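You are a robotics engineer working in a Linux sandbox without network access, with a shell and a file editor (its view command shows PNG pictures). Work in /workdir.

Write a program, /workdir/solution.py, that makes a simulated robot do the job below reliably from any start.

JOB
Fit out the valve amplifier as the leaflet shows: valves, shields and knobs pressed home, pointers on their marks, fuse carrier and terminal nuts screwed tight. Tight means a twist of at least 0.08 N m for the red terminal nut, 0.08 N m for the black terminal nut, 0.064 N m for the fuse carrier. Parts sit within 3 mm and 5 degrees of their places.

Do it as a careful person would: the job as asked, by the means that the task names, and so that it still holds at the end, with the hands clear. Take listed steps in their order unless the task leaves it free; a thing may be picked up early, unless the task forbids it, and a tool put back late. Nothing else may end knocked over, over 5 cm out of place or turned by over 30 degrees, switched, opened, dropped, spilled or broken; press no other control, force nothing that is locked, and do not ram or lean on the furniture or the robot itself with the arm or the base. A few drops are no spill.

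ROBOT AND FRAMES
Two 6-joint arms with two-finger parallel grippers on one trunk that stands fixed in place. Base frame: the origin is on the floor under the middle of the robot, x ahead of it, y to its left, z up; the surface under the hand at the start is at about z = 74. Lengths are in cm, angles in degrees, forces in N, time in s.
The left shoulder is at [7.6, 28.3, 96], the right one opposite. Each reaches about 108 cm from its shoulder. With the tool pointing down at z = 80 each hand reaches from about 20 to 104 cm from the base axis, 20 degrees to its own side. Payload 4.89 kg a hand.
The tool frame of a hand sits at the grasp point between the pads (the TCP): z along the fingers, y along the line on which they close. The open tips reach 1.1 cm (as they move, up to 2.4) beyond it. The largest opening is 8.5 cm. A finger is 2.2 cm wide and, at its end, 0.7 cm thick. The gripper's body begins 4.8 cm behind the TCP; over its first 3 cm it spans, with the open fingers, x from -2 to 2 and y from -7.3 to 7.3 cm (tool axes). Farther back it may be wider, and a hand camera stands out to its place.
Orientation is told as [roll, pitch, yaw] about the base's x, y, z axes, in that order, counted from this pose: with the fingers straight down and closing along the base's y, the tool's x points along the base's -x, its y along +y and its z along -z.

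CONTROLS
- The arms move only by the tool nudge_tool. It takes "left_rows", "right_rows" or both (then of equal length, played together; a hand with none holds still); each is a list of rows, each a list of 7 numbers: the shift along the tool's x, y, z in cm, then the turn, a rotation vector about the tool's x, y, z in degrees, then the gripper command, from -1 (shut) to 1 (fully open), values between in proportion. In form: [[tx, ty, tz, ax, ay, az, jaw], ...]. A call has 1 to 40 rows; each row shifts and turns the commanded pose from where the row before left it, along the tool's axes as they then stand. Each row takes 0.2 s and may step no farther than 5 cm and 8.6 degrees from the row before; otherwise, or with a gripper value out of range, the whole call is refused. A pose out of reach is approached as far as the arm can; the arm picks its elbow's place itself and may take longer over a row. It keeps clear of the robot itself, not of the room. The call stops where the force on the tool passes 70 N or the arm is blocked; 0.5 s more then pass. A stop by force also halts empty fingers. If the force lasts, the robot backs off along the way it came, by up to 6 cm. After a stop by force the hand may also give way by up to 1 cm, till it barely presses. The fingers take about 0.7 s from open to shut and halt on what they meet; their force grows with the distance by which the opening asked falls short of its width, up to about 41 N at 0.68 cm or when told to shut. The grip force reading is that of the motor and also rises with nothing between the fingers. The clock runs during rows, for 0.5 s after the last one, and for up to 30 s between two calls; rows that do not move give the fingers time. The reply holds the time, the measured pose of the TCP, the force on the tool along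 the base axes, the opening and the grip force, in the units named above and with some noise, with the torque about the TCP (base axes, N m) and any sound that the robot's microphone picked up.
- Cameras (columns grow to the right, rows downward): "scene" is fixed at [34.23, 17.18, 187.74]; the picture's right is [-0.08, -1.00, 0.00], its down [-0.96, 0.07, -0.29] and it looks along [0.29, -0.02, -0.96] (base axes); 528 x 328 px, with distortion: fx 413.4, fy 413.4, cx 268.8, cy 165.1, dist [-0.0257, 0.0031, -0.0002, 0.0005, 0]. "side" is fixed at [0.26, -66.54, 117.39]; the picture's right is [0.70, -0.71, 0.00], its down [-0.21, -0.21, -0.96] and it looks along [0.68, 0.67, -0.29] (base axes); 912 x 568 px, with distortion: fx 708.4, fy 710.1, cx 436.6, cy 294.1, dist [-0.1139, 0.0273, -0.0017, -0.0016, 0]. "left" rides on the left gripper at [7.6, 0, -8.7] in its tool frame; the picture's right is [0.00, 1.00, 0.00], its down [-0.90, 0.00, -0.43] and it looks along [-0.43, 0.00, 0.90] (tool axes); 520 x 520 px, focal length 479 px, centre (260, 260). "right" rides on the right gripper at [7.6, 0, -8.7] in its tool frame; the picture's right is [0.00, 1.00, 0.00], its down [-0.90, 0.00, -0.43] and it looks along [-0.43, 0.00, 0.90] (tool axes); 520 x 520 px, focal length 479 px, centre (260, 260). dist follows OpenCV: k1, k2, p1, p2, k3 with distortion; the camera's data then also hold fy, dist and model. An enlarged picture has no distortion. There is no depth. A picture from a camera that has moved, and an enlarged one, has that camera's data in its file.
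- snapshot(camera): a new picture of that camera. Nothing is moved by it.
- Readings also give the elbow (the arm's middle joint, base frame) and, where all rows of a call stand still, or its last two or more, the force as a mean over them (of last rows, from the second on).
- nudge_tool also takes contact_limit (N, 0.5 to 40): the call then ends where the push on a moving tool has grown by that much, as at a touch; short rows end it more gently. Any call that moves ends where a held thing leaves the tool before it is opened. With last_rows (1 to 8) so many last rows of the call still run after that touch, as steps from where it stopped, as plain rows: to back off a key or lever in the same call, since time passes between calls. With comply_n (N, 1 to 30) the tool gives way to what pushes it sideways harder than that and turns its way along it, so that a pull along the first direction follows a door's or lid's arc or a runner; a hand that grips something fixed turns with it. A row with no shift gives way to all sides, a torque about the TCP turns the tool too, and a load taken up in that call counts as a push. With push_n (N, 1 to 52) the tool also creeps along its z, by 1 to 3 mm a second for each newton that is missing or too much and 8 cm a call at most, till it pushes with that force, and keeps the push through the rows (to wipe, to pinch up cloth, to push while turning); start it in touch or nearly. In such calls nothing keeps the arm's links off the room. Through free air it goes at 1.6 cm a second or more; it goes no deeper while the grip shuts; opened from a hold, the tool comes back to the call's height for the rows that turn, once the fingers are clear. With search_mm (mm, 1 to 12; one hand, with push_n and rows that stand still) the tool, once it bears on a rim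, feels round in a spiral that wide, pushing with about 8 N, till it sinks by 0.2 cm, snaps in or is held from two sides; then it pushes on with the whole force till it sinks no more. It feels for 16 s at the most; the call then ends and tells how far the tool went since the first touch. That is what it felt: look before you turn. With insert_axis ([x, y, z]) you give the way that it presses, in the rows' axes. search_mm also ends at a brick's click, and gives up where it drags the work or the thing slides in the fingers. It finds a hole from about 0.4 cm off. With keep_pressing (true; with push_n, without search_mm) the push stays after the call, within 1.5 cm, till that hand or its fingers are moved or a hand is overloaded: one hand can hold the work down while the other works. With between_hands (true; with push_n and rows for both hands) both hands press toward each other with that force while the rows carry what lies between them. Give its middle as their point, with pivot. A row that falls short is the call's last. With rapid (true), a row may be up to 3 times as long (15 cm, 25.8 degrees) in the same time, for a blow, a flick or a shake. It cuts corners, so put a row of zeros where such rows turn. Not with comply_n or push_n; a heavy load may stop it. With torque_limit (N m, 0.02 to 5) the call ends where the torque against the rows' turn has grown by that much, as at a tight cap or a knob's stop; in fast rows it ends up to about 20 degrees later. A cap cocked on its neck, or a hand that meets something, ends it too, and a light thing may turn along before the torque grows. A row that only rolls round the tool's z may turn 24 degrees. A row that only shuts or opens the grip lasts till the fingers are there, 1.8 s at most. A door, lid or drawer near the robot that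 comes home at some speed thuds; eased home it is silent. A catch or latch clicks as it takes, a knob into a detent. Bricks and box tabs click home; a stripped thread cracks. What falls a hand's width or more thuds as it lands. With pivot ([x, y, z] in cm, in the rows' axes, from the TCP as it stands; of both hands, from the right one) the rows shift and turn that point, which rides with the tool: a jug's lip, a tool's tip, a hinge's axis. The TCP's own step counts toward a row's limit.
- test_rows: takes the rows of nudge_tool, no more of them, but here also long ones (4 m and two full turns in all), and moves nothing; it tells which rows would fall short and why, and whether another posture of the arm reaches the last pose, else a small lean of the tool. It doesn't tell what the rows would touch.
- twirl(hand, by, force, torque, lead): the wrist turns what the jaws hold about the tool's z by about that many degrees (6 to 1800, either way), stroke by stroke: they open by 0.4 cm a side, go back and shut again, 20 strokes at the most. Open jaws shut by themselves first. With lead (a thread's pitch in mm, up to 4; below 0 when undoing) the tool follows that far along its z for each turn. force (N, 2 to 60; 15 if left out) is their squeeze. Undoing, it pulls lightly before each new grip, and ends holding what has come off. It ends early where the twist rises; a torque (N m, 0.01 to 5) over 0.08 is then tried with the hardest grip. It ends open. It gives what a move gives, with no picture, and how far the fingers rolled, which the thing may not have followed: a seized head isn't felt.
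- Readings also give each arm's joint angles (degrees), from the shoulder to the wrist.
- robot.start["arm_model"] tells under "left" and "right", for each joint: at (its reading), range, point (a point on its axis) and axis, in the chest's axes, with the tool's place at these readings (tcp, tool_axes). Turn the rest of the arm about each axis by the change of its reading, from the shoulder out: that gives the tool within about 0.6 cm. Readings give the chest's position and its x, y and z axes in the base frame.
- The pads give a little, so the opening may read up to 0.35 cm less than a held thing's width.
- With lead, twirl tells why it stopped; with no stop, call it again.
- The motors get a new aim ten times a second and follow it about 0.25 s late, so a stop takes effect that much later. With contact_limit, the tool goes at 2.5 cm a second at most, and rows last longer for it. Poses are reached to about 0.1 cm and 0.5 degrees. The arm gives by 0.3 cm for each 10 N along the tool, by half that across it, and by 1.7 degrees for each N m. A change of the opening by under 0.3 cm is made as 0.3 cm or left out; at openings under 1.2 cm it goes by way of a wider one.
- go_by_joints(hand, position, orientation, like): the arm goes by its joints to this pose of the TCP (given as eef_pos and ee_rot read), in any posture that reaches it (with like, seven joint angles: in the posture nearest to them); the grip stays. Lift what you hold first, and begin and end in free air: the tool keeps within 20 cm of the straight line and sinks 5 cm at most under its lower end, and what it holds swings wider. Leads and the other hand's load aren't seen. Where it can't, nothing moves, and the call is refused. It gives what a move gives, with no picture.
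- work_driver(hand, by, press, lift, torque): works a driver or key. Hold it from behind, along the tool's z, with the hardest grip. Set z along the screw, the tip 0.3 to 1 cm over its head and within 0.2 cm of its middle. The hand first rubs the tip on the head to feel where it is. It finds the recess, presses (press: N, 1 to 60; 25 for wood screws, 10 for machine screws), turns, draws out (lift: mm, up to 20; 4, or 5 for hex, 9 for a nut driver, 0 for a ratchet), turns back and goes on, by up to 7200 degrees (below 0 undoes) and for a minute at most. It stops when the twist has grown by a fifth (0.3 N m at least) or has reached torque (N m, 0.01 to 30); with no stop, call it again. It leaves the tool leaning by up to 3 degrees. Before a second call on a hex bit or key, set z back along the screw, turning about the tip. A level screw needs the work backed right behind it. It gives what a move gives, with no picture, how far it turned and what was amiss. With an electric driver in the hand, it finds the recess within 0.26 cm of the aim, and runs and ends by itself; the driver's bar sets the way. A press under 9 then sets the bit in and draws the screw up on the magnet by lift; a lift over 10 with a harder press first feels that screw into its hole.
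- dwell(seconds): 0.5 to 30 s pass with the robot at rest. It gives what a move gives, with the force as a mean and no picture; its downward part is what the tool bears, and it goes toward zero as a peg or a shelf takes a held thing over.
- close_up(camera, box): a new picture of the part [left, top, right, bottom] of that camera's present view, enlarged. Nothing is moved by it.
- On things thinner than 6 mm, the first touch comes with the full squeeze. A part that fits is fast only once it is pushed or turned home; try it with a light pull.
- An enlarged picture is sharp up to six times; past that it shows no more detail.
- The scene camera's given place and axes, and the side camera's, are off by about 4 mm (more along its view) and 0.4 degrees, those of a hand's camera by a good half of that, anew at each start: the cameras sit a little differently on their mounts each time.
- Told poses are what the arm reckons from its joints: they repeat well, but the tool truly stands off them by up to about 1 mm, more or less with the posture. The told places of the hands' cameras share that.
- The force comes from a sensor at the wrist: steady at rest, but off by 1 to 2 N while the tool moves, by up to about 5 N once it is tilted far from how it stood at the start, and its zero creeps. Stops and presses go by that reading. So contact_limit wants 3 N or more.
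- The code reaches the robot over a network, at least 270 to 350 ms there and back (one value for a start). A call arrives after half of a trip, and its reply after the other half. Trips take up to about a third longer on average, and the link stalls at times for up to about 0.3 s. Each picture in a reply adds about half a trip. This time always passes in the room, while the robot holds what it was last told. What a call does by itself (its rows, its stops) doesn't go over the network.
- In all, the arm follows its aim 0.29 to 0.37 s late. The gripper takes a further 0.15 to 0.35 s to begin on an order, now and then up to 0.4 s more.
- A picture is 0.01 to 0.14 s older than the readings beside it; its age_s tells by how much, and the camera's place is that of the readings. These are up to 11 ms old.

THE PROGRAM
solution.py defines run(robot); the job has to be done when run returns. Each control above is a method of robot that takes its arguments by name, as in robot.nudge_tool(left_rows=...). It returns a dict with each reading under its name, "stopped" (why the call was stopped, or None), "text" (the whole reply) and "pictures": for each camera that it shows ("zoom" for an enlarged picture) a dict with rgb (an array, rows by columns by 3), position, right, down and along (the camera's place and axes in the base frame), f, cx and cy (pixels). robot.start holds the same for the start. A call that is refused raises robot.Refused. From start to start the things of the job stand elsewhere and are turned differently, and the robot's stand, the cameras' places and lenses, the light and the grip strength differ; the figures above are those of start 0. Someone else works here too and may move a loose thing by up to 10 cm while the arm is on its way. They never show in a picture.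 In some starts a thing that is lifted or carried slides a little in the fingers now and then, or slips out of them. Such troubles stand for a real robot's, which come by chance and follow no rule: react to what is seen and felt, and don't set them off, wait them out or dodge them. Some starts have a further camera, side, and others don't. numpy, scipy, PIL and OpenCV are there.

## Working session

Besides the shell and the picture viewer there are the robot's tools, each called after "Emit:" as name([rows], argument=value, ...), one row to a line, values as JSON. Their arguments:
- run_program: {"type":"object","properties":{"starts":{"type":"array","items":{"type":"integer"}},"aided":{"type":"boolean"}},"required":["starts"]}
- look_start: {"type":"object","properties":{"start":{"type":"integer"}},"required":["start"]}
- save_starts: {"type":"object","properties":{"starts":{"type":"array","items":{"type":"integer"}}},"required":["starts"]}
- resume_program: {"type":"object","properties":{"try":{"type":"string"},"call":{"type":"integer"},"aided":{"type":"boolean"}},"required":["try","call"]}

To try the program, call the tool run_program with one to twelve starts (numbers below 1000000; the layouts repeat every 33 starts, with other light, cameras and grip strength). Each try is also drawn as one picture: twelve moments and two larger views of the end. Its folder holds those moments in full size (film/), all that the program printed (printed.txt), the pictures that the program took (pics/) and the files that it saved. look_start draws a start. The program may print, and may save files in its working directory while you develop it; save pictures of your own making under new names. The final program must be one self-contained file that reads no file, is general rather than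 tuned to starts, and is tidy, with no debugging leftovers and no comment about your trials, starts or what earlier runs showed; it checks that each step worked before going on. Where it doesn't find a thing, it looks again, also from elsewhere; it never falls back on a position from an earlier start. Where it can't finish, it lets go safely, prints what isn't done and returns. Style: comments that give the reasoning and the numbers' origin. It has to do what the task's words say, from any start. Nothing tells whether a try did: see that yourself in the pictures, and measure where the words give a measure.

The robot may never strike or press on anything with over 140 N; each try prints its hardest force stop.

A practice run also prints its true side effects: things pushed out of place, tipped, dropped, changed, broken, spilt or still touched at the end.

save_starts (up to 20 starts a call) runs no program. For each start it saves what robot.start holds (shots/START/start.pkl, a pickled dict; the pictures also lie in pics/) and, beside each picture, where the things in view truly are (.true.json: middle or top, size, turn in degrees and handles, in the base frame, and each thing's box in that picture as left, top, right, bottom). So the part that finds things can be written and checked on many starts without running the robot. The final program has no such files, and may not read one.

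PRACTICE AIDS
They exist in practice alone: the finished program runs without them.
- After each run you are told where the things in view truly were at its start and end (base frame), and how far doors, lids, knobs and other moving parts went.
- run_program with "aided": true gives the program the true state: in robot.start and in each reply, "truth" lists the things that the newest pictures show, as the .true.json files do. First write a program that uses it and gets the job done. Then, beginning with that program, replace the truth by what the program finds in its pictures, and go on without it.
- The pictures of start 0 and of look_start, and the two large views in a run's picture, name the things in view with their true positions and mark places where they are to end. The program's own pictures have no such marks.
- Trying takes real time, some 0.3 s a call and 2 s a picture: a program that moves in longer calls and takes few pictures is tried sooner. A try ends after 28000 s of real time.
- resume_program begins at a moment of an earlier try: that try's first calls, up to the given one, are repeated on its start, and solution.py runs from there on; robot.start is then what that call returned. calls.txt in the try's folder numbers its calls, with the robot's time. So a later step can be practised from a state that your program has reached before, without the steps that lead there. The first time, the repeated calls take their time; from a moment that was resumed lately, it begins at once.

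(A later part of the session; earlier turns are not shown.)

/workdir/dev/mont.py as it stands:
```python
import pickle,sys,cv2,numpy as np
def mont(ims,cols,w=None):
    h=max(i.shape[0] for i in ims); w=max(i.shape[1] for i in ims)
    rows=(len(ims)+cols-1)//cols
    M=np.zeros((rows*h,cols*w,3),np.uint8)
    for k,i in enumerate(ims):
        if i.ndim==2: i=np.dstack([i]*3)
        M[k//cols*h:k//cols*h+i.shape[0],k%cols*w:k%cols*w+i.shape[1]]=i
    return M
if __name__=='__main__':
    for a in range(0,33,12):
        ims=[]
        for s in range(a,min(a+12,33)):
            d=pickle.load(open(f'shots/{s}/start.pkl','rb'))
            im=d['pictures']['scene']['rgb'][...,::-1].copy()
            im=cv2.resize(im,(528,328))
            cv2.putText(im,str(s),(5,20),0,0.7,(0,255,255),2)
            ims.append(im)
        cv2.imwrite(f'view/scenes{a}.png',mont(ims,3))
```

```bash
cd /workdir; ls -la . src dev runs | head -120
```

```text
.:
total 40
drwxr-xr-x  9 agent agent 4096 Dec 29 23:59 .
drwxr-xr-x 22 root  root  4096 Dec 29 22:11 ..
drwxr-xr-x  2 agent agent 4096 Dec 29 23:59 dev
drwxr-xr-x  2 agent agent 4096 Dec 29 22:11 pics
drwxr-xr-x  8 agent agent 4096 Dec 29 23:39 runs
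drwxr-xr-x 35 agent agent 4096 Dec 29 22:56 shots
-rw-r--r--  1 agent agent 4090 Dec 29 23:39 solution.py
drwxr-xr-x  2 agent agent 4096 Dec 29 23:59 src
drwxr-xr-x  3 agent agent 4096 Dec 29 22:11 start0
drwxr-xr-x  2 agent agent 4096 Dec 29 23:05 view

dev:
total 92
drwxr-xr-x 2 agent agent 4096 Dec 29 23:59 .
drwxr-xr-x 9 agent agent 4096 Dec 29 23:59 ..
-rw-r--r-- 1 agent agent 3823 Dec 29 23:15 ba.py
-rw-r--r-- 1 agent agent 1147 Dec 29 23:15 cal005.pkl
-rw-r--r-- 1 agent agent  947 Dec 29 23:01 e1.py
-rw-r--r-- 1 agent agent 2191 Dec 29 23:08 e2.py
-rw-r--r-- 1 agent agent 1053 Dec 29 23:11 e3.py
-rw-r--r-- 1 agent agent 2685 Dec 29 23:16 e4.py
-rw-r--r-- 1 agent agent 1586 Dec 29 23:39 e5.py
-rw-r--r-- 1 agent agent  229 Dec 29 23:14 io_.py
-rw-r--r-- 1 agent agent  744 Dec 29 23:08 kin.py
-rw-r--r-- 1 agent agent 1405 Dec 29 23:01 lib0.py
-rw-r--r-- 1 agent agent 1099 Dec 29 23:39 lib1.py
-rw-r--r-- 1 agent agent  563 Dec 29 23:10 m.py
-rw-r--r-- 1 agent agent  778 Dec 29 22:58 mont.py
-rw-r--r-- 1 agent agent 1205 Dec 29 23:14 o1.py
-rw-r--r-- 1 agent agent 1207 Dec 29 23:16 o2.py
-rw-r--r-- 1 agent agent 2603 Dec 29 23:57 o3.py
-rw-r--r-- 1 agent agent 1147 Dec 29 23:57 o4.py
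-rw-r--r-- 1 agent agent  591 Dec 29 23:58 o5.py
-rw-r--r-- 1 agent agent  626 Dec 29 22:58 summ.py
-rw-r--r-- 1 agent agent  832 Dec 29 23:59 t1.py
-rw-r--r-- 1 agent agent  382 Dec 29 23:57 truth.py

runs:
total 32
drwxr-xr-x 8 agent agent 4096 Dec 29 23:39 .
drwxr-xr-x 9 agent agent 4096 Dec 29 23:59 ..
drwxr-xr-x 4 agent agent 4096 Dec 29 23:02 003_start0
drwxr-xr-x 4 agent agent 4096 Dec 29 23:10 004_start0
drwxr-xr-x 4 agent agent 4096 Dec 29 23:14 005_start0
drwxr-xr-x 4 agent agent 4096 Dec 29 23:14 005_start3
drwxr-xr-x 4 agent agent 4096 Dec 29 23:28 006_start0
drwxr-xr-x 4 agent agent 4096 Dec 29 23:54 007_start0

src:
total 24
drwxr-xr-x 2 agent agent 4096 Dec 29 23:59 .
drwxr-xr-x 9 agent agent 4096 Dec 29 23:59 ..
-rw-r--r-- 1 agent agent 5393 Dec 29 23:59 10_geometry.py
-rw-r--r-- 1 agent agent 5529 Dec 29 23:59 20_robot.py
```

```bash
cd /workdir; cat src/10_geometry.py; cat src/20_robot.py
```

```text
from collections import namedtuple
from dataclasses import dataclass, field, replace
from functools import lru_cache
import itertools

import cv2
import numpy as np
from scipy.spatial.transform import Rotation

# ----------------------------------------------------------------------------
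# Geometry (cm and degrees throughout)
# ----------------------------------------------------------------------------

X, Y, UP = np.eye(3)
HANDS = ("left", "right")
SIDE = {"left": 1.0, "right": -1.0}

# A pose is a position p and a matrix R whose columns are the frame's axes.
# Most functions also take stacks of them.
Pose = namedtuple("Pose", "p R")


class Trouble(Exception):
    """A step did not work; the message says what was seen or felt."""


def unit(v):
    v = np.asarray(v, float)
    return v / np.maximum(np.linalg.norm(v, axis=-1, keepdims=True), 1e-12)


def length(v):
    return np.linalg.norm(v, axis=-1)


def dot(a, b):
    return np.sum(a * b, axis=-1)


def turn(rotation_vector):
    return Rotation.from_rotvec(rotation_vector, degrees=True).as_matrix()


def turn_between(Ra, Rb):
    """The rotation vector from axes Ra to axes Rb, along the axes Ra."""
    return Rotation.from_matrix(np.swapaxes(Ra, -1, -2) @ Rb).as_rotvec(degrees=True)


def angle(a, b):
    return np.degrees(np.arccos(np.clip(dot(unit(a), unit(b)), -1, 1)))


def heading(degrees):
    a = np.radians(degrees)
    return np.stack([np.cos(a), np.sin(a), np.zeros_like(a)], -1)


def bearing(v):
    return np.degrees(np.arctan2(v[..., 1], v[..., 0]))


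def wrap(degrees):
    return (degrees + 180) % 360 - 180


def axes_about(z, hint=UP):
    """Axes with this z, and with x as near to the hint as it can be."""
    x = hint - dot(hint, z)[..., None] * z
    spare = X - z[..., :1] * z
    x = unit(np.where(length(x)[..., None] > 1e-3, x, spare))
    return np.stack([x, np.cross(z, x), z], -1)


def tool_axes(roll, pitch, yaw):
    """The tool's axes for an orientation as the robot tells it."""
    lean = Rotation.from_euler("xyz", [roll, pitch, yaw], degrees=True).as_matrix()
    return lean @ np.diag([-1.0, 1.0, -1.0])


def place(pose, points):
    """Points given in a frame (or in each of a stack), in the frame's parent."""
    return pose.p[..., None, :] + points @ np.swapaxes(pose.R, -1, -2)


def compose(a, b):
    return Pose(a.p + (a.R @ b.p[..., None])[..., 0], a.R @ b.R)


def inverse(a):
    back = np.swapaxes(a.R, -1, -2)
    return Pose(-(back @ a.p[..., None])[..., 0], back)


def shifted(pose, by):
    return Pose(pose.p + by, pose.R)


def pick_out(poses, index):
    return Pose(poses.p[index], poses.R[index])


def stack(poses):
    return Pose(np.array([a.p for a in poses]), np.array([a.R for a in poses]))


@dataclass
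class Solid:
    """A box, or a cylinder about its z, with its half sizes."""
    pose: Pose
    half: np.ndarray
    round: bool = False

    def distance(self, points):
        """Signed distance from the surface."""
        q = np.abs((points - self.pose.p) @ self.pose.R)
        if self.round:
            q = [np.hypot(q[..., 0], q[..., 1]) - self.half[0], q[..., 2] - self.half[2]]
        else:
            q = [q[..., k] - self.half[k] for k in range(3)]
        outside = np.sqrt(sum(np.maximum(a, 0) ** 2 for a in q))
        return outside + np.minimum(np.maximum.reduce(q), 0)

    def hides(self, eye, points):
        """Which points lie behind or within this solid, seen from the eye."""
        o = (eye - self.pose.p) @ self.pose.R
        d = (points - eye) @ self.pose.R
        d = np.where(np.abs(d) < 1e-9, 1e-9, d)
        a, b = (-self.half - o) / d, (self.half - o) / d
        enter, leave = np.minimum(a, b).max(-1), np.maximum(a, b).min(-1)
        if self.round:
            dd = d[..., 0] ** 2 + d[..., 1] ** 2
            middle = -(d[..., 0] * o[0] + d[..., 1] * o[1]) / dd
            square = middle ** 2 - (o[0] ** 2 + o[1] ** 2 - self.half[0] ** 2) / dd
            half_chord = np.sqrt(np.maximum(square, 0))
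            enter = np.maximum(enter, middle - half_chord)
            leave = np.minimum(leave, middle + half_chord)
        return (enter < leave) & (enter < 1) & (leave > 0)


def box(frame, xs, ys, zs):
    low, high = np.array([xs, ys, zs], float).T
    return Solid(Pose(place(frame, (low + high)[None] / 2)[0], frame.R), (high - low) / 2)


def cylinder(frame, x, y, radius, zs):
    solid = box(frame, (x - radius, x + radius), (y - radius, y + radius), zs)
    return replace(solid, round=True)


def clearance(solids, centres, radii):
    """Per row of spheres, the least gap to any solid (3 cm counts as far)."""
    gap = np.full(centres.shape[:-1], 3.0)
    flat = centres.reshape(-1, 3)
    radii = np.broadcast_to(radii, gap.shape).ravel()
    gap = gap.ravel()
    for solid in solids:
        extent = np.abs(solid.pose.R) @ solid.half + 3.0
        near = np.nonzero(np.abs(flat[:, 2] - solid.pose.p[2]) < extent[2] + radii)[0]
        for k in (0, 1):
            near = near[np.abs(flat[near, k] - solid.pose.p[k]) < extent[k] + radii[near]]
        if len(near):
            gap[near] = np.minimum(gap[near], solid.distance(flat[near]) - radii[near])
    return gap.reshape(centres.shape[:-1]).min(-1)


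def hidden(solids, eye, points):
    behind = np.zeros(points.shape[:-1], bool)
    for solid in solids:
        behind |= solid.hides(eye, points)
    return behind


# ----------------------------------------------------------------------------
# The robot's shape and kinematics
# ----------------------------------------------------------------------------

# Link lengths, read off robot.start["arm_model"] with all joints at zero. The
# right arm is the mirror image of the left.
SHOULDER = np.array([6.0, 42.0, 96.0])
UPPER_ARM, FOREARM, WRIST_SIDE, WRIST_LINK, WRIST_TO_TCP = 42.5, 39.2, 13.4, 10.0, 24.2
# The joints' ranges less a few degrees. The elbow stays bent and the fifth joint
# away from 0 and 180, where the arm is singular.
JOINT_LOW = np.array([-165, -90, 9, -60, 22, -171])
JOINT_HIGH = np.array([165, 107, 158, 267, 158, 171])

FULL_OPENING = 8.5
# The hand camera in the tool frame; its axes are right, down and along.
CAMERA = Pose(np.array([7.6, 0, -8.7]),
              np.array([[0, -0.9025, -0.4307], [1, 0, 0], [0, -0.4307, 0.9025]]))
PAD_HALF_WIDTH, PAD_LENGTH, PAD_THICKNESS = 1.1, 3.75, 0.7

Posture = namedtuple("Posture", "joints slack elbow wrist_1 wrist_2 across link")


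def posture(hand, pose):
    """Inverse kinematics, elbow up. `slack` is the angle left to the nearest
    joint limit: below zero the pose is out of reach."""
    mirror = np.array([1, SIDE[hand], 1])
    x, z = pose.R[..., 0] * mirror, pose.R[..., 2] * mirror
    wrist_2 = pose.p * mirror - WRIST_TO_TCP * z - SHOULDER
    rho = np.maximum(length(wrist_2[..., :2]), WRIST_SIDE + 1e-6)
    swing = bearing(wrist_2) + np.degrees(np.arcsin(WRIST_SIDE / rho))
    out, across = heading(swing), heading(swing + 90)
    link = unit(np.cross(z, across))
    wrist_1 = wrist_2 - WRIST_LINK * link
    r, h = dot(wrist_1, out), wrist_1[..., 2]
    cosine = (r * r + h * h - UPPER_ARM ** 2 - FOREARM ** 2) / (2 * UPPER_ARM * FOREARM)
    bend = np.arccos(np.clip(cosine, -1, 1))
    lift = np.arctan2(r, h) - np.arctan2(FOREARM * np.sin(bend),
                                         UPPER_ARM + FOREARM * np.cos(bend))
    joints = np.degrees(np.stack([
        -np.radians(swing), lift, bend,
        lift + bend - np.arctan2(-link[..., 2], dot(link, out)),
        np.arccos(np.clip(-dot(z, across), -1, 1)),
        np.arctan2(dot(x, np.cross(z, link)), -dot(x, link))], -1))
    slack = np.minimum(joints - JOINT_LOW, JOINT_HIGH - joints).min(-1)
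    elbow = UPPER_ARM * (np.sin(lift)[..., None] * out + np.cos(lift)[..., None] * UP)
    return Posture(joints, slack, *[(a + SHOULDER) * mirror for a in (elbow, wrist_1, wrist_2)],
                   across * mirror, link * mirror)


def with_last_joint(hand, p, z, last_joint):
    """The pose with this TCP, this pointing direction and this wrist roll."""
    link = posture(hand, Pose(p, axes_about(z))).link
    a = np.radians(last_joint)[..., None]
    x = -link * np.cos(a) + SIDE[hand] * np.cross(z, link) * np.sin(a)
    return Pose(p, np.stack([x, np.cross(z, x), z], -1))


def arm_spheres(hand, pose):
    """Spheres round the elbow, forearm and wrist housings: centres and radii."""
    a = posture(hand, pose)
    forearm_end = a.wrist_1 + (WRIST_SIDE - 0.7) * a.across
    centres = [a.elbow + k * (forearm_end - a.elbow) for k in np.linspace(0, 1, 6)]
    centres += [a.wrist_1 + 5 * a.across, a.wrist_1, a.wrist_1 - 2 * a.link, a.wrist_2,
                a.wrist_2 - 2 * pose.R[..., 2]]
    return np.stack(centres, -2), np.array([7.5, 5.5, 5, 5, 5, 5.5, 5, 5, 5, 5, 5])


def tip_reach(opening):
    """How far the tips reach beyond the TCP: the fingers swing on 5.7 cm links,
    from 1.1 cm when open to 2.4 cm when nearly shut."""
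    sideways = 3.72 - (FULL_OPENING - opening) / 2
    return np.sqrt(5.7 ** 2 - sideways ** 2) - 3.24


def hand_spheres(opening):
    """Spheres that fill the hand, in the tool frame: centres and radii. The
    sizes are the data sheet's, and the rest is taken from a side view."""
    y, tip = opening / 2, tip_reach(opening)
    finger = [(x, y + t, tip, 0) for x in (-1.05, 1.05) for t in (0, PAD_THICKNESS)]
    finger += [(x, y + 0.35, tip - d, 0.35) for x in (-0.75, 0, 0.75) for d in (0.35, 1.1)]
    finger += [(x, y + 0.35, tip - d, 0.35) for x in (-0.75, 0.75) for d in (1.9, 2.7, 3.4)]
    finger += [(x, y + 0.95, tip - d, 0.38) for x in (-0.55, 0.55) for d in (0.95, 2, 3)]
    for x in (-0.9, 0.9):
        finger += [(x, y + 0.9, tip - 4.5, 0.85), (x, y + 2.0, tip - 4.9, 0.8),
                   (x, y / 2 + 4.0, tip - 6.9, 1.0), (x, y / 4 + 5.3, tip - 9.2, 1.1),
                   (x, y / 2 + 1.1, tip - 6.8, 0.9)]
    body = [(x, side, -6.0, 1.2) for x in (-0.8, 0.8) for side in (-1.2, 1.2)]
    body += [(0, side, -8.3, 2.3) for side in (-2, 2)]
    body += [(2.6 * np.cos(a), 2.6 * np.sin(a), -11.4, 1.3) for a in np.arange(8) * np.pi / 4]
    body += [(0, 0, z, 4.0) for z in (-14, -17, -20)]
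    body += [(5.3, 0, -11.4, 1.1), (8.1, -0.4, -9.9, 1.75), (8.1, 0.4, -9.9, 1.75)]
    spheres = np.array(finger + [(x, -side, z, r) for x, side, z, r in finger] + body)
    return spheres[:, :3], spheres[:, 3]


def finger_solids(tool, opening):
    """The fingers as boxes, to tell what they hide from the hand's camera."""
    y, tip = opening / 2, tip_reach(opening)
    solids = []
    for side in (-1, 1):
        for half, near, far, zs in ((1.15, 0.0, 0.75, (tip - 4.0, tip + 0.05)),
                                    (1.05, 0.6, 1.45, (tip - 4.0, tip - 0.5)),
                                    (2.0, -0.1, 3.5, (-9.0, tip - 3.9))):
            solids.append(box(tool, (-half, half), sorted((side * (y + near), side * (y + far))), zs))
    return solids
```

```bash
cd /workdir; cat dev/lib0.py dev/lib1.py dev/io_.py dev/truth.py dev/m.py dev/o2.py dev/o3.py dev/ba.py
```

```text
import numpy as np, cv2, pickle
from scipy.spatial.transform import Rotation as Rot
R0=np.array([[-1,0,0],[0,1,0],[0,0,-1.]])
def rpy2R(rpy): return Rot.from_euler('xyz',rpy,degrees=True).as_matrix()@R0
def R2rpy(R): return Rot.from_matrix(R@R0.T).as_euler('xyz',degrees=True)
class Bot:
    def __init__(s,robot):
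        s.r=robot; s.last=robot.start
        s.cmd={h:[np.array(s.last[h+'_eef_pos']),rpy2R(s.last[h+'_ee_rot'])] for h in('left','right')}
        s.jaw={'left':1.,'right':1.}
    def pose(s,h): return np.array(s.last[h+'_eef_pos']),rpy2R(s.last[h+'_ee_rot'])
    def rows(s,h,p,R=None,jaw=None,step=4.,ang=8.,start=None):
        p0,Ra=start or s.pose(h)
        R=Ra if R is None else R
        jaw=s.jaw[h] if jaw is None else jaw
        p=np.array(p,float)
        rv=Rot.from_matrix(Ra.T@R).as_rotvec()
        n=int(max(1,np.ceil(np.linalg.norm(p-p0)/step),np.ceil(np.degrees(np.linalg.norm(rv))/ang)))
        out=[];Rc=Ra
        for i in range(n):
            out.append([*map(float,Rc.T@(p-p0)/n),*map(float,np.degrees(rv/n)),float(jaw)])
            Rc=Rc@Rot.from_rotvec(rv/n).as_matrix()
        return out
    def move(s,h,p,R=None,jaw=None,step=4.,ang=8.,**kw):
        rows=s.rows(h,p,R,jaw,step,ang)
        if jaw is not None: s.jaw[h]=jaw
        for i in range(0,len(rows),40):
            s.last=s.r.nudge_tool(**{h+'_rows':rows[i:i+40]},**kw)
        return s.last
np.set_printoptions(precision=2,suppress=True,linewidth=200)
def J(w): return float(np.clip(2*w/8.5-1,-1,1))
def rep(b,h,tag=''):
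    r=b.last
    extra=[l for l in r['text'].split('\n') if not l.startswith(('left','right','chest','t:'))]
    print(tag,r['t'],r[h+'_eef_pos'],r[h+'_ee_rot'],'F',r[h+'_ft_force'],'T',r[h+'_torque'],'w',r[h+'_grip_width'],r[h+'_grasp_force'],r['stopped'],extra)
def nud(b,h,rows,tag='',**kw):
    b.last=b.r.nudge_tool(**{h+'_rows':[[float(x) for x in r] for r in rows]},**kw); rep(b,h,tag); return b.last
def go(b,h,p,R=None,jaw=None,step=4,**kw):
    b.move(h,p,R,jaw,step=step,**kw)
    if not kw:
        b.last=b.r.dwell(seconds=0.5)
        p0,R0_=b.pose(h)
        if np.linalg.norm(p0-p)>0.03: b.move(h,p,R)
    rep(b,h,'go')
def grip(b,h,j):
    b.jaw[h]=j; nud(b,h,[[0]*6+[j]]*3,'grip')
def steps(b,h,d,n,fmax):
    for i in range(n):
        R=b.pose(h)[1]
        r=nud(b,h,[[*(R.T@d),0,0,0,b.jaw[h]]]+[[0]*6+[b.jaw[h]]]*3,'  step')
        if abs(r[h+'_ft_force'][2])>fmax: break
def zoom(b,h,box=(160,200,360,400)): b.r.close_up(camera=h,box=list(box))
import json,cv2,numpy as np,glob
def load(f):
    d=json.load(open(f[:-4]+'.json'))
    for k in('position','right','down','along'): d[k]=np.array(d[k],float)
    d['rgb']=cv2.imread(f)[...,::-1].copy(); d['file']=f
    return d
import json,glob,numpy as np
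def things(s):
    seen={}
    for f in glob.glob(f'/workdir/shots/{s%33}/pics/*.true.json'):
        for t in json.load(open(f))['things']: seen[(t['name'],tuple(t['centre']))]=t
    return list(seen.values())
def chassis(s):
    v=[t['centre'] for t in things(s) if t['name']=='small valve']
    return np.array([v[0][0]+4,min(a[1] for a in v)+25,0])
import sys,cv2,glob,numpy as np
sys.path.insert(0,'dev')
from mont import mont
# usage: m.py out cols size gain files...
out,cols,size,gain=sys.argv[1],int(sys.argv[2]),int(sys.argv[3]),float(sys.argv[4])
ims=[]
for f in sys.argv[5:]:
    im=cv2.imread(f)
    s=size/max(im.shape[:2]); im=cv2.resize(im,None,fx=s,fy=s,interpolation=cv2.INTER_AREA if s<1 else cv2.INTER_LINEAR)
    im=(255*(im/255.)**(1/gain)).astype(np.uint8)
    cv2.putText(im,f.split('/')[-1][:-4],(3,14),0,0.45,(0,255,255),1)
    ims.append(im)
cv2.imwrite('view/'+out+'.png',mont(ims,cols))
import sys; sys.path.insert(0,'dev')
from io_ import *
import pickle
from scipy.spatial.transform import Rotation as Rot
np.set_printoptions(precision=2,suppress=True)
cal,_=pickle.load(open('dev/cal005.pkl','rb'))
def fix(p,k):
    R=np.array([p['right'],p['down'],p['along']]); p['position']=p['position']+k[:3]@R
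    R=Rot.from_rotvec(np.radians(k[3:])).as_matrix()@R; p['right'],p['down'],p['along']=R; return p
def bp(p,u,v,z):
    d=p['along']+p['right']*(u-p['cx'])/p['f']+p['down']*(v-p['cy'])/p['f']
    return p['position']+d*(z-p['position'][2])/d[2]
if __name__=='__main__':
    P='runs/004_start0/pics/'
    def seg(n,k,z,*uv):
        p=fix(load(P+n),cal[k]); q=np.array([bp(p,*x,z) for x in uv]); d=q[-1]-q[0]
        print(n,q.tolist() and q,np.linalg.norm(q-q[0],axis=1),np.degrees(np.arctan2(d[1],d[0])))
    seg('002_zoom.png',1,76.4,(478,235),(428,240),(322,250),(296,254),(132,274),(85,279),(45,284))
    seg('007_zoom.png',1,75.9,(170,60),(187,100),(228,186),(236,212),(312,380),(338,435),(352,470))
    seg('012_zoom.png',1,76.2,(260,572),(263,988))if 0 else None
    seg('012_zoom.png',1,76.2,(260,52),(263,468))
    seg('017_zoom.png',1,74.9,(270,438),(266,388),(256,228),(250,84))
import sys; sys.path.insert(0,'dev')
from o2 import *
from mont import mont
def grid(p,O,U,V,ur,vr,res,step=2):
    # picture resampled on the plane O+u*U+v*V, with ticks
    u=np.arange(ur[0],ur[1],res*np.sign(ur[1]-ur[0])); v=np.arange(vr[0],vr[1],res*np.sign(vr[1]-vr[0]))
    d=np.array(O)+u[None,:,None]*np.array(U)+v[:,None,None]*np.array(V)-p['position']; w=d@p['along']
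    im=cv2.remap(p['rgb'],(p['cx']-.5+p['f']*(d@p['right'])/w).astype('f'),(p['cy']-.5+p['f']*(d@p['down'])/w).astype('f'),cv2.INTER_CUBIC)[...,::-1]
    im=(255*(im/255.)**0.65).astype(np.uint8).copy(); ov=im.copy()
    for a in np.arange(np.ceil(min(ur)/step)*step,max(ur),step):
        i=int(round(abs(a-ur[0])/res)); cv2.line(ov,(i,0),(i,im.shape[0]),(0,255,255)); cv2.putText(im,'%g'%a,(i+2,12),0,.4,(0,255,255))
    for a in np.arange(np.ceil(min(vr)/step)*step,max(vr),step):
        i=int(round(abs(a-vr[0])/res)); cv2.line(ov,(0,i),(im.shape[1],i),(0,255,255)); cv2.putText(im,'%g'%a,(2,i-2),0,.4,(0,255,255))
    return cv2.addWeighted(im,.8,ov,.2,0)
if __name__=='__main__':
    P='runs/005_start0/pics/'
    def tri(*obs):
        A=np.zeros((3,3));b=np.zeros(3)
        for n,k,u,v in obs:
            p=fix(load(P+n),cal[k]); d=bp(p,u*1.3,v*1.3,0)-p['position']; d/=np.linalg.norm(d); M=np.eye(3)-np.outer(d,d); A+=M; b+=M@p['position']
        return np.linalg.solve(A,b)-[73,3,0]
    print('leaflet top left',tri(('038_right.png',0,278,278),('078_left.png',1,399,150)))
    print('leaflet top right',tri(('038_right.png',0,3,229),('078_left.png',1,217,300)))
    print('leaflet foot right',bp(fix(load(P+'029_right.png'),cal[0]),233*1.3,246*1.3,74)-[73,3,0],bp(fix(load(P+'029_right.png'),cal[0]),229*1.3,372*1.3,74)-[73,3,0])
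    print('leaflet foot left',bp(fix(load(P+'069_left.png'),cal[1]),115*1.3,258*1.3,74)-[73,3,0],bp(fix(load(P+'069_left.png'),cal[1]),118*1.3,386*1.3,74)-[73,3,0])
    l=fix(load(P+'069_left.png'),cal[1]); r=fix(load(P+'029_right.png'),cal[0])
    O=lambda z:[73,3,z]
    ims=[grid(l,O(76.2),[0,1,0],[1,0,0],(44,14),(15,-9),0.04),grid(l,O(77),[0,1,0],[1,0,0],(44,14),(15,-9),0.04),grid(r,O(76.2),[0,1,0],[1,0,0],(-14,-44),(15,-9),0.04),grid(r,O(77),[0,1,0],[1,0,0],(-14,-44),(15,-9),0.04)]
    cv2.imwrite('view/a.png',mont(ims,2))
    P='runs/004_start0/pics/'
    ims=[]
    p=fix(load(P+'046_right.png'),cal[0]); ims.append(grid(p,[60,15,105],[-1,0,0],[0,0,-1],(-8,14),(-20,4),0.04))
    for n in('049','051','053'):
        p=fix(load(P+n+'_right.png'),cal[0]); ims.append(grid(p,[60,15,105],[-1,0,0],[0,0,-1],(-10,10),(-20,4),0.04))
    cv2.imwrite('view/b.png',mont(ims,2))
import sys; sys.path.insert(0,'dev')
from io_ import *
from scipy.spatial.transform import Rotation as Rot
from scipy.optimize import least_squares
from scipy.ndimage import map_coordinates
np.set_printoptions(precision=3,suppress=True,linewidth=150)
pics=[]
for si,s in enumerate(('runs/005_start0','runs/005_start3')):
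    hand=None
    for f in sorted(glob.glob(s+'/pics/*.png')):
        if '000_' in f: continue
        if 'right' in f: hand=0
        if 'left' in f: hand=1
        p=load(f); p['cam']=si*2+hand; p['g']=cv2.GaussianBlur(np.log(p['rgb'].astype('f')+12),(0,0),1.0)
        if 'zoom' in f: p['pose']=pics[-1]['pose']
        else: p['pose']=(pics[-1]['pose']+1) if pics else 0
        pics.append(p)
NP=pics[-1]['pose']+1
# circles: name: x,y,z,r, polarity (+1: brighter outside)
C={}
for i,y in enumerate((6,0,-6,-12)):
    C[f'pw{i}']=[-0.8,y,81.1,0.98,1]
C['rect']=[-0.8,12.6,81.1,0.98,1]; C['recto']=[-0.8,12.6,81.1,1.7,1]
C['pre0']=[-6.7,8.7,80.7,0.58,1];C['pre1']=[-6.7,3.3,80.7,0.58,1]
C['fuse']=[-6.7,13.8,82.3,0.33,1];C['fuseo']=[-6.7,13.8,82.3,0.9,0]
C['red']=[6.5,-7,80.6,0.98,0];C['black']=[6.5,-13,80.6,0.98,0]
for i,y in enumerate((23,30,37)): C[f'rl{i}']=[6,y,76.3,1.0,1]
C['rr1']=[6,-32,76.3,1,1]; C['rs']=[-4,24.5,77,0.4,1]
names=list(C); X0=np.array([C[n][:4] for n in names],float)
def unpack(v):
    return v[:len(names)*4].reshape(-1,4), v[len(names)*4:len(names)*4+24].reshape(4,6), v[len(names)*4+24:].reshape(-1,3)
def proj(p,P,cal,off):
    R=np.array([p['right'],p['down'],p['along']])
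    c=(P-p['position']-off[p['pose']])@R.T
    k=cal[p['cam']]
    c=Rot.from_rotvec(np.radians(k[3:])).apply(c-k[:3])
    return np.c_[p['cx']-.5+p['f']*c[:,0]/c[:,2],p['cy']-.5+p['f']*c[:,1]/c[:,2]]
A=np.linspace(0,2*np.pi,24,endpoint=False)
def pts(X,da=0):
    return (X[:,None,:3]+[73,3,0]+X[:,None,3:]*np.c_[np.cos(A+da),np.sin(A+da),0*A]).reshape(-1,3)
pol=np.repeat([C[n][4] for n in names],len(A))
v=np.r_[X0.ravel(),np.zeros(24),np.zeros(NP*3)]
for it,rng in enumerate((0.55,0.45,0.35,0.25,0.15,0.12,0.1)):
    X,cal,off=unpack(v); obs=[]
    for p in pics:
        uv=proj(p,pts(X),cal,off); t=proj(p,pts(X,0.01),cal,off)-uv; t/=np.linalg.norm(t,axis=1)[:,None]
        n=np.c_[t[:,1],-t[:,0]]; c=np.repeat(proj(p,X[:,:3]+[73,3,0],cal,off),len(A),0); n*=np.sign(((uv-c)*n).sum(1))[:,None]
        r=rng*p['f']/42; s=np.arange(-r-1,r+1.01,0.25)
        q=uv[:,None]+s[None,:,None]*n[:,None]
        prof=np.stack([map_coordinates(p['g'][...,k],[q[...,1],q[...,0]],order=1,mode='nearest') for k in range(3)],-1)
        g=(prof[:,4:]-prof[:,:-4]); gs=np.where(pol[:,None]>0,g.mean(-1),np.linalg.norm(g,axis=-1)/1.7)
        j=gs.argmax(1); ok=(j>0)&(j<gs.shape[1]-1)&(gs.max(1)>0.04)&(uv>10).all(1)&(uv<510).all(1)
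        if p['f']<600: ok&=~((uv[:,1]>320)&(abs(uv[:,0]-260)>150))
        if it<3: ok&=pol>0
        idx=np.nonzero(ok)[0]; obs.append((idx,(uv+s[2:-2][j][:,None]*n)[idx],n[idx]))
    def res(v):
        X,cal,off=unpack(v); P=pts(X)
        r=[((proj(p,P[i],cal,off)-m)*n).sum(1)*(1 if p['f']>600 else 1.5) for p,(i,m,n) in zip(pics,obs) if len(i)]
        return np.concatenate(r+[(X-X0).ravel()/0.5,cal.ravel()/0.2,off.ravel()/(0.002 if it<4 else 0.02)])
    def jac(v,r0):
        J=np.empty((len(r0),len(v)),'f')
        for k in range(len(v)):
            d=v.copy(); d[k]+=1e-4; J[:,k]=(res(d)-r0)/1e-4
        return J
    r=res(v); J=jac(v,r); dv=0*v; m=sum(len(o[0]) for o in obs)
    for k in range(12):
        e=r+J@dv; w=np.ones(len(r)); w[:m]=1/(1+(e[:m]/(rng*6))**2)**2
        dv=-np.linalg.solve((J*w[:,None]).T@J,(J*w[:,None]).T@r)
    v=v+dv; print(it,m,np.median(abs(e[:m])))
X,cal,off=unpack(v)
for n,x in zip(names,X): print(n,x)
print(cal); print(off.std(0), abs(off).max(0))
import pickle; pickle.dump((cal,off),open('dev/cal005.pkl','wb'))
```

View /workdir/start0/pics/000_side.png

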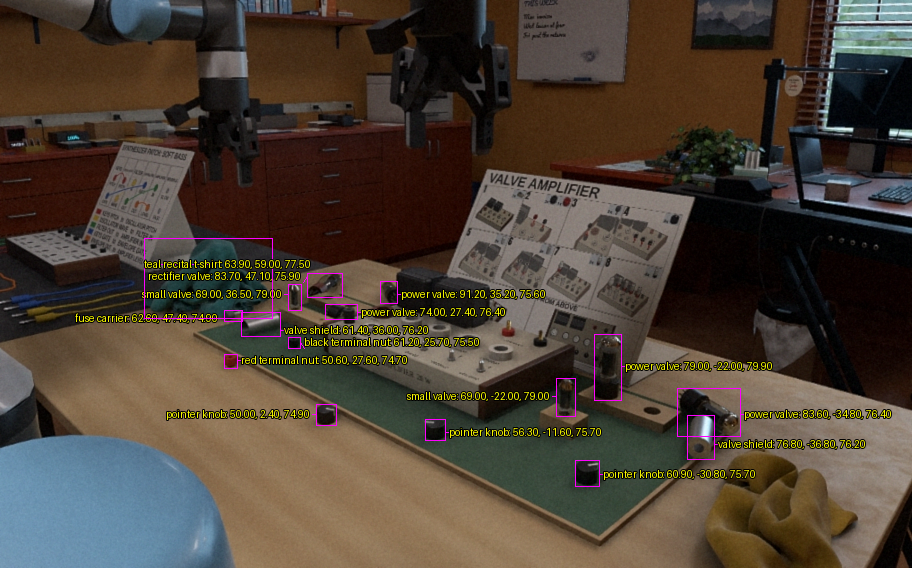

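```bash
cd /workdir; python dev/m.py a 4 500 1.2 $(for s in 1 2 4 5 7 9 11 13 16 22 23 30; do echo shots/$s/pics/000_scene.png; done); ls shots/1 shots/1/pics; cat shots/1/pics/000_scene.true.json | head -c 1500; cat shots/1/pics/000_scene.json; ls runs/004_start0/pics | wc -l; ls runs/005_start0/pics | wc -l
```

```text
shots/1:
pics
start.pkl

shots/1/pics:
000_left.json
000_left.png
000_left.true.json
000_right.json
000_right.png
000_right.true.json
000_scene.json
000_scene.png
000_scene.true.json
000_side.json
000_side.png
000_side.true.json
{"time_s": 0.0, "things": [{"name": "rectifier valve", "centre": [101.7, 38.1, 75.9], "size": [4.2, 4.0, 10.9], "yaw": -34.0, "tilt": 86, "foot_top_z": [72.7, 79.1], "box": [190, 56, 214, 80]}, {"name": "power valve", "centre": [94.6, 29.8, 76.4], "size": [3.3, 3.3, 9.7], "yaw": 170.0, "tilt": 92, "foot_top_z": [74.2, 78.5], "box": [207, 83, 233, 94]}, {"name": "power valve", "centre": [84.0, 33.5, 76.4], "size": [3.3, 3.3, 9.7], "yaw": 162.0, "tilt": 92, "foot_top_z": [74.3, 78.5], "box": [192, 107, 218, 121]}, {"name": "power valve", "centre": [91.8, -30.3, 76.4], "size": [3.3, 3.3, 9.7], "yaw": -98.0, "tilt": 92, "foot_top_z": [73.9, 78.8], "box": [375, 107, 388, 134]}, {"name": "power valve", "centre": [103.0, -23.2, 75.6], "size": [3.3, 3.3, 9.7], "yaw": 148.0, "tilt": 92, "foot_top_z": [73.5, 77.7], "box": [355, 78, 375, 101]}, {"name": "small valve", "centre": [79.0, 41.5, 79.0], "size": [2.1, 2.0, 5.4], "yaw": -90.0, "tilt": 0, "foot_top_z": [76.3, 81.7], "box": [174, 117, 183, 125]}, {"name": "valve shield", "centre": [67.5, 28.6, 76.2], "size": [2.8, 2.8, 6.2], "yaw": -36.0, "tilt": 90, "foot_top_z": [74.4, 78.0], "box": [201, 152, 219, 169]}, {"name": "small valve", "centre": [79.0, -17.0, 79.0], "size": [2.1, 2.0, 5.4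], "yaw": -90.0, "tilt": 0, "foot_top_z": [76.3, 81.7], "box": [339, 143, 347, 152]}, {"name": "valve shield", "centre": [77.0, -21.8, 76.2], "size": [2.8, 2.8, 6.2], "yaw": 35.0, "tilt": 90, "foot_top_z": [74.5, 77.8], "box": [343, 150, 363, 163]}, {{"position": [51.67, 5.75, 189.12], "right": [0.154, -0.9881, 0.0], "down": [-0.9768, -0.1523, -0.1503], "along": [0.1485, 0.0231, -0.9886], "f": 321.5, "cx": 268.8, "cy": 165.1, "fy": 321.6, "dist": [-0.0257, 0.0031, -0.0002, 0.0005, 0], "model": "radial", "age_s": 0.029}50
72
```

View /workdir/view/a.png

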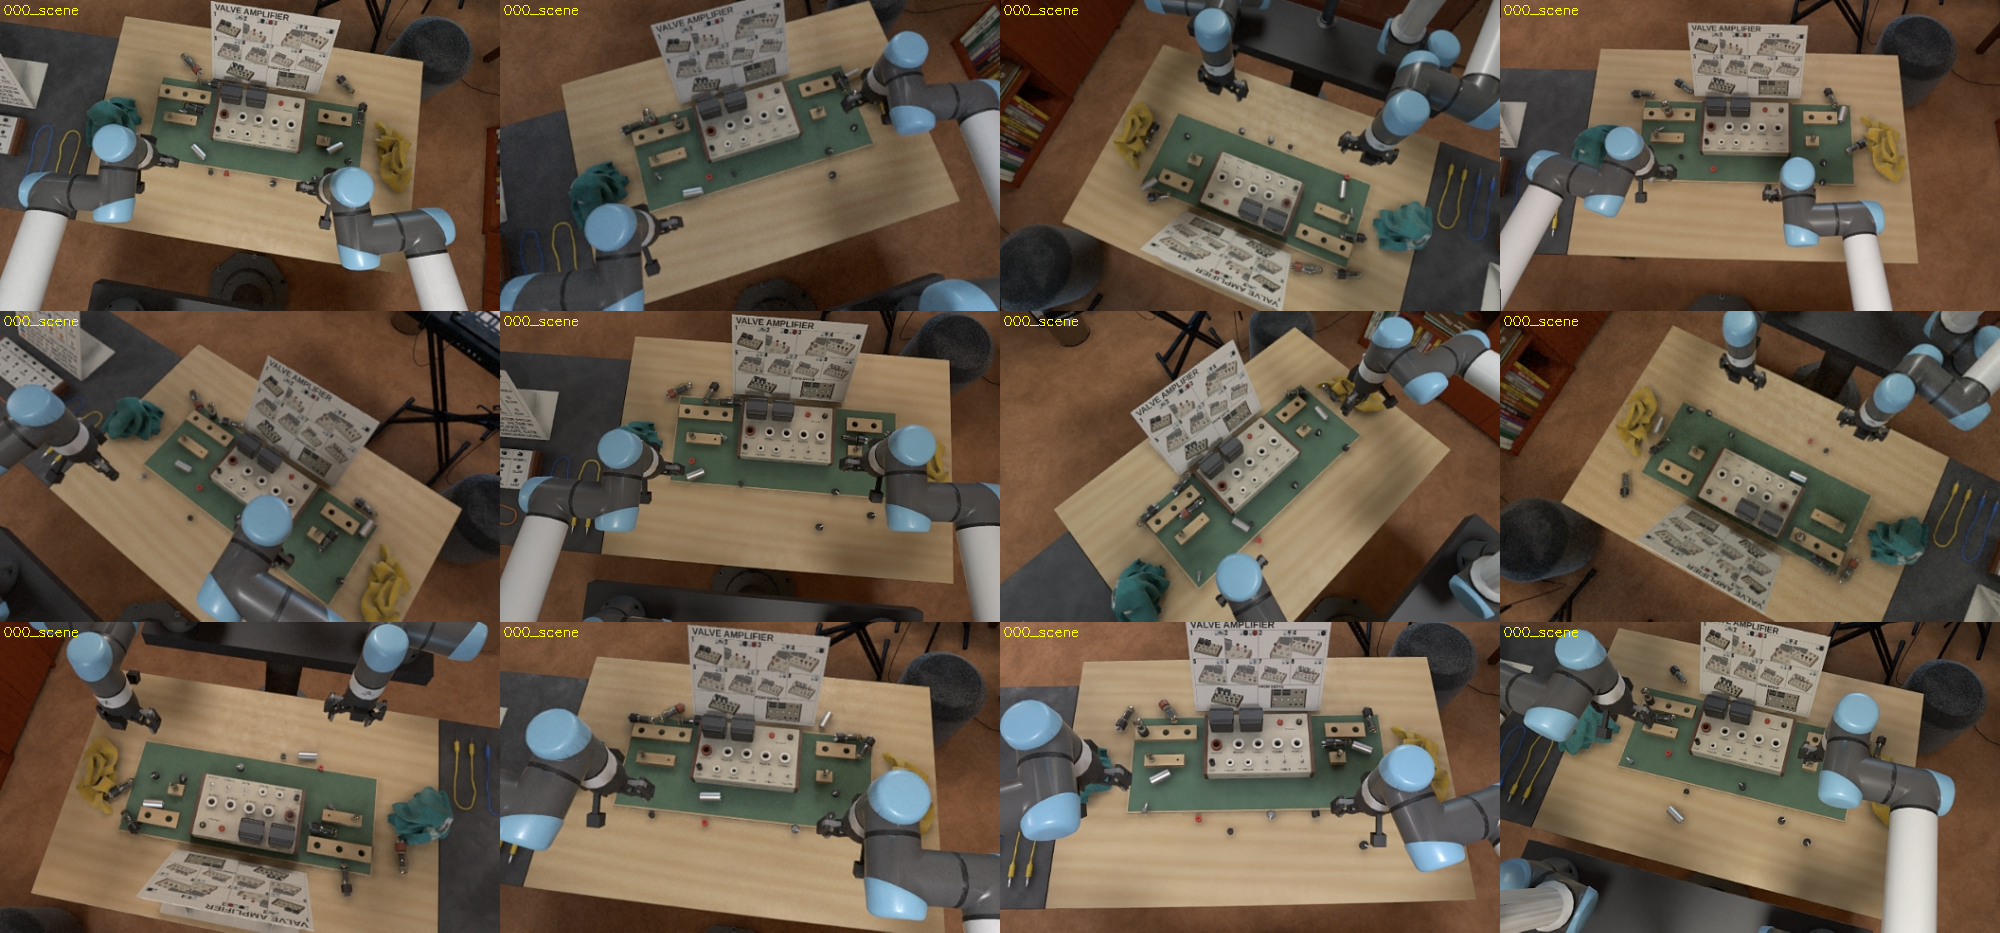

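```bash
cd /workdir; ls runs/004_start0/pics/*.png | tr '\n' ' '; python dev/m.py a 5 400 1.3 $(ls runs/004_start0/pics/*.png | sed -n 5,24p); python dev/m.py b 5 400 1.3 $(ls runs/005_start0/pics/*.png | sed -n 5,24p); cat runs/004_start0/pics/002_zoom.json
```

```text
runs/004_start0/pics/000_left.png runs/004_start0/pics/000_right.png runs/004_start0/pics/000_scene.png runs/004_start0/pics/000_side.png runs/004_start0/pics/002_zoom.png runs/004_start0/pics/004_zoom.png runs/004_start0/pics/007_zoom.png runs/004_start0/pics/009_zoom.png runs/004_start0/pics/012_zoom.png runs/004_start0/pics/014_zoom.png runs/004_start0/pics/017_zoom.png runs/004_start0/pics/019_zoom.png runs/004_start0/pics/023_zoom.png runs/004_start0/pics/025_zoom.png runs/004_start0/pics/029_zoom.png runs/004_start0/pics/031_zoom.png runs/004_start0/pics/034_zoom.png runs/004_start0/pics/036_zoom.png runs/004_start0/pics/038_zoom.png runs/004_start0/pics/041_zoom.png runs/004_start0/pics/046_right.png runs/004_start0/pics/049_right.png runs/004_start0/pics/051_right.png runs/004_start0/pics/053_right.png runs/004_start0/pics/054_left.png {"position": [74.04, 27.34, 104.35], "right": [0.0002, 1.0, 0.0001], "down": [0.9956, -0.0003, 0.0927], "along": [0.0927, 0.0001, -0.9956], "f": 1209.3, "cx": 257.5, "cy": 371.1, "age_s": 0.034}
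```

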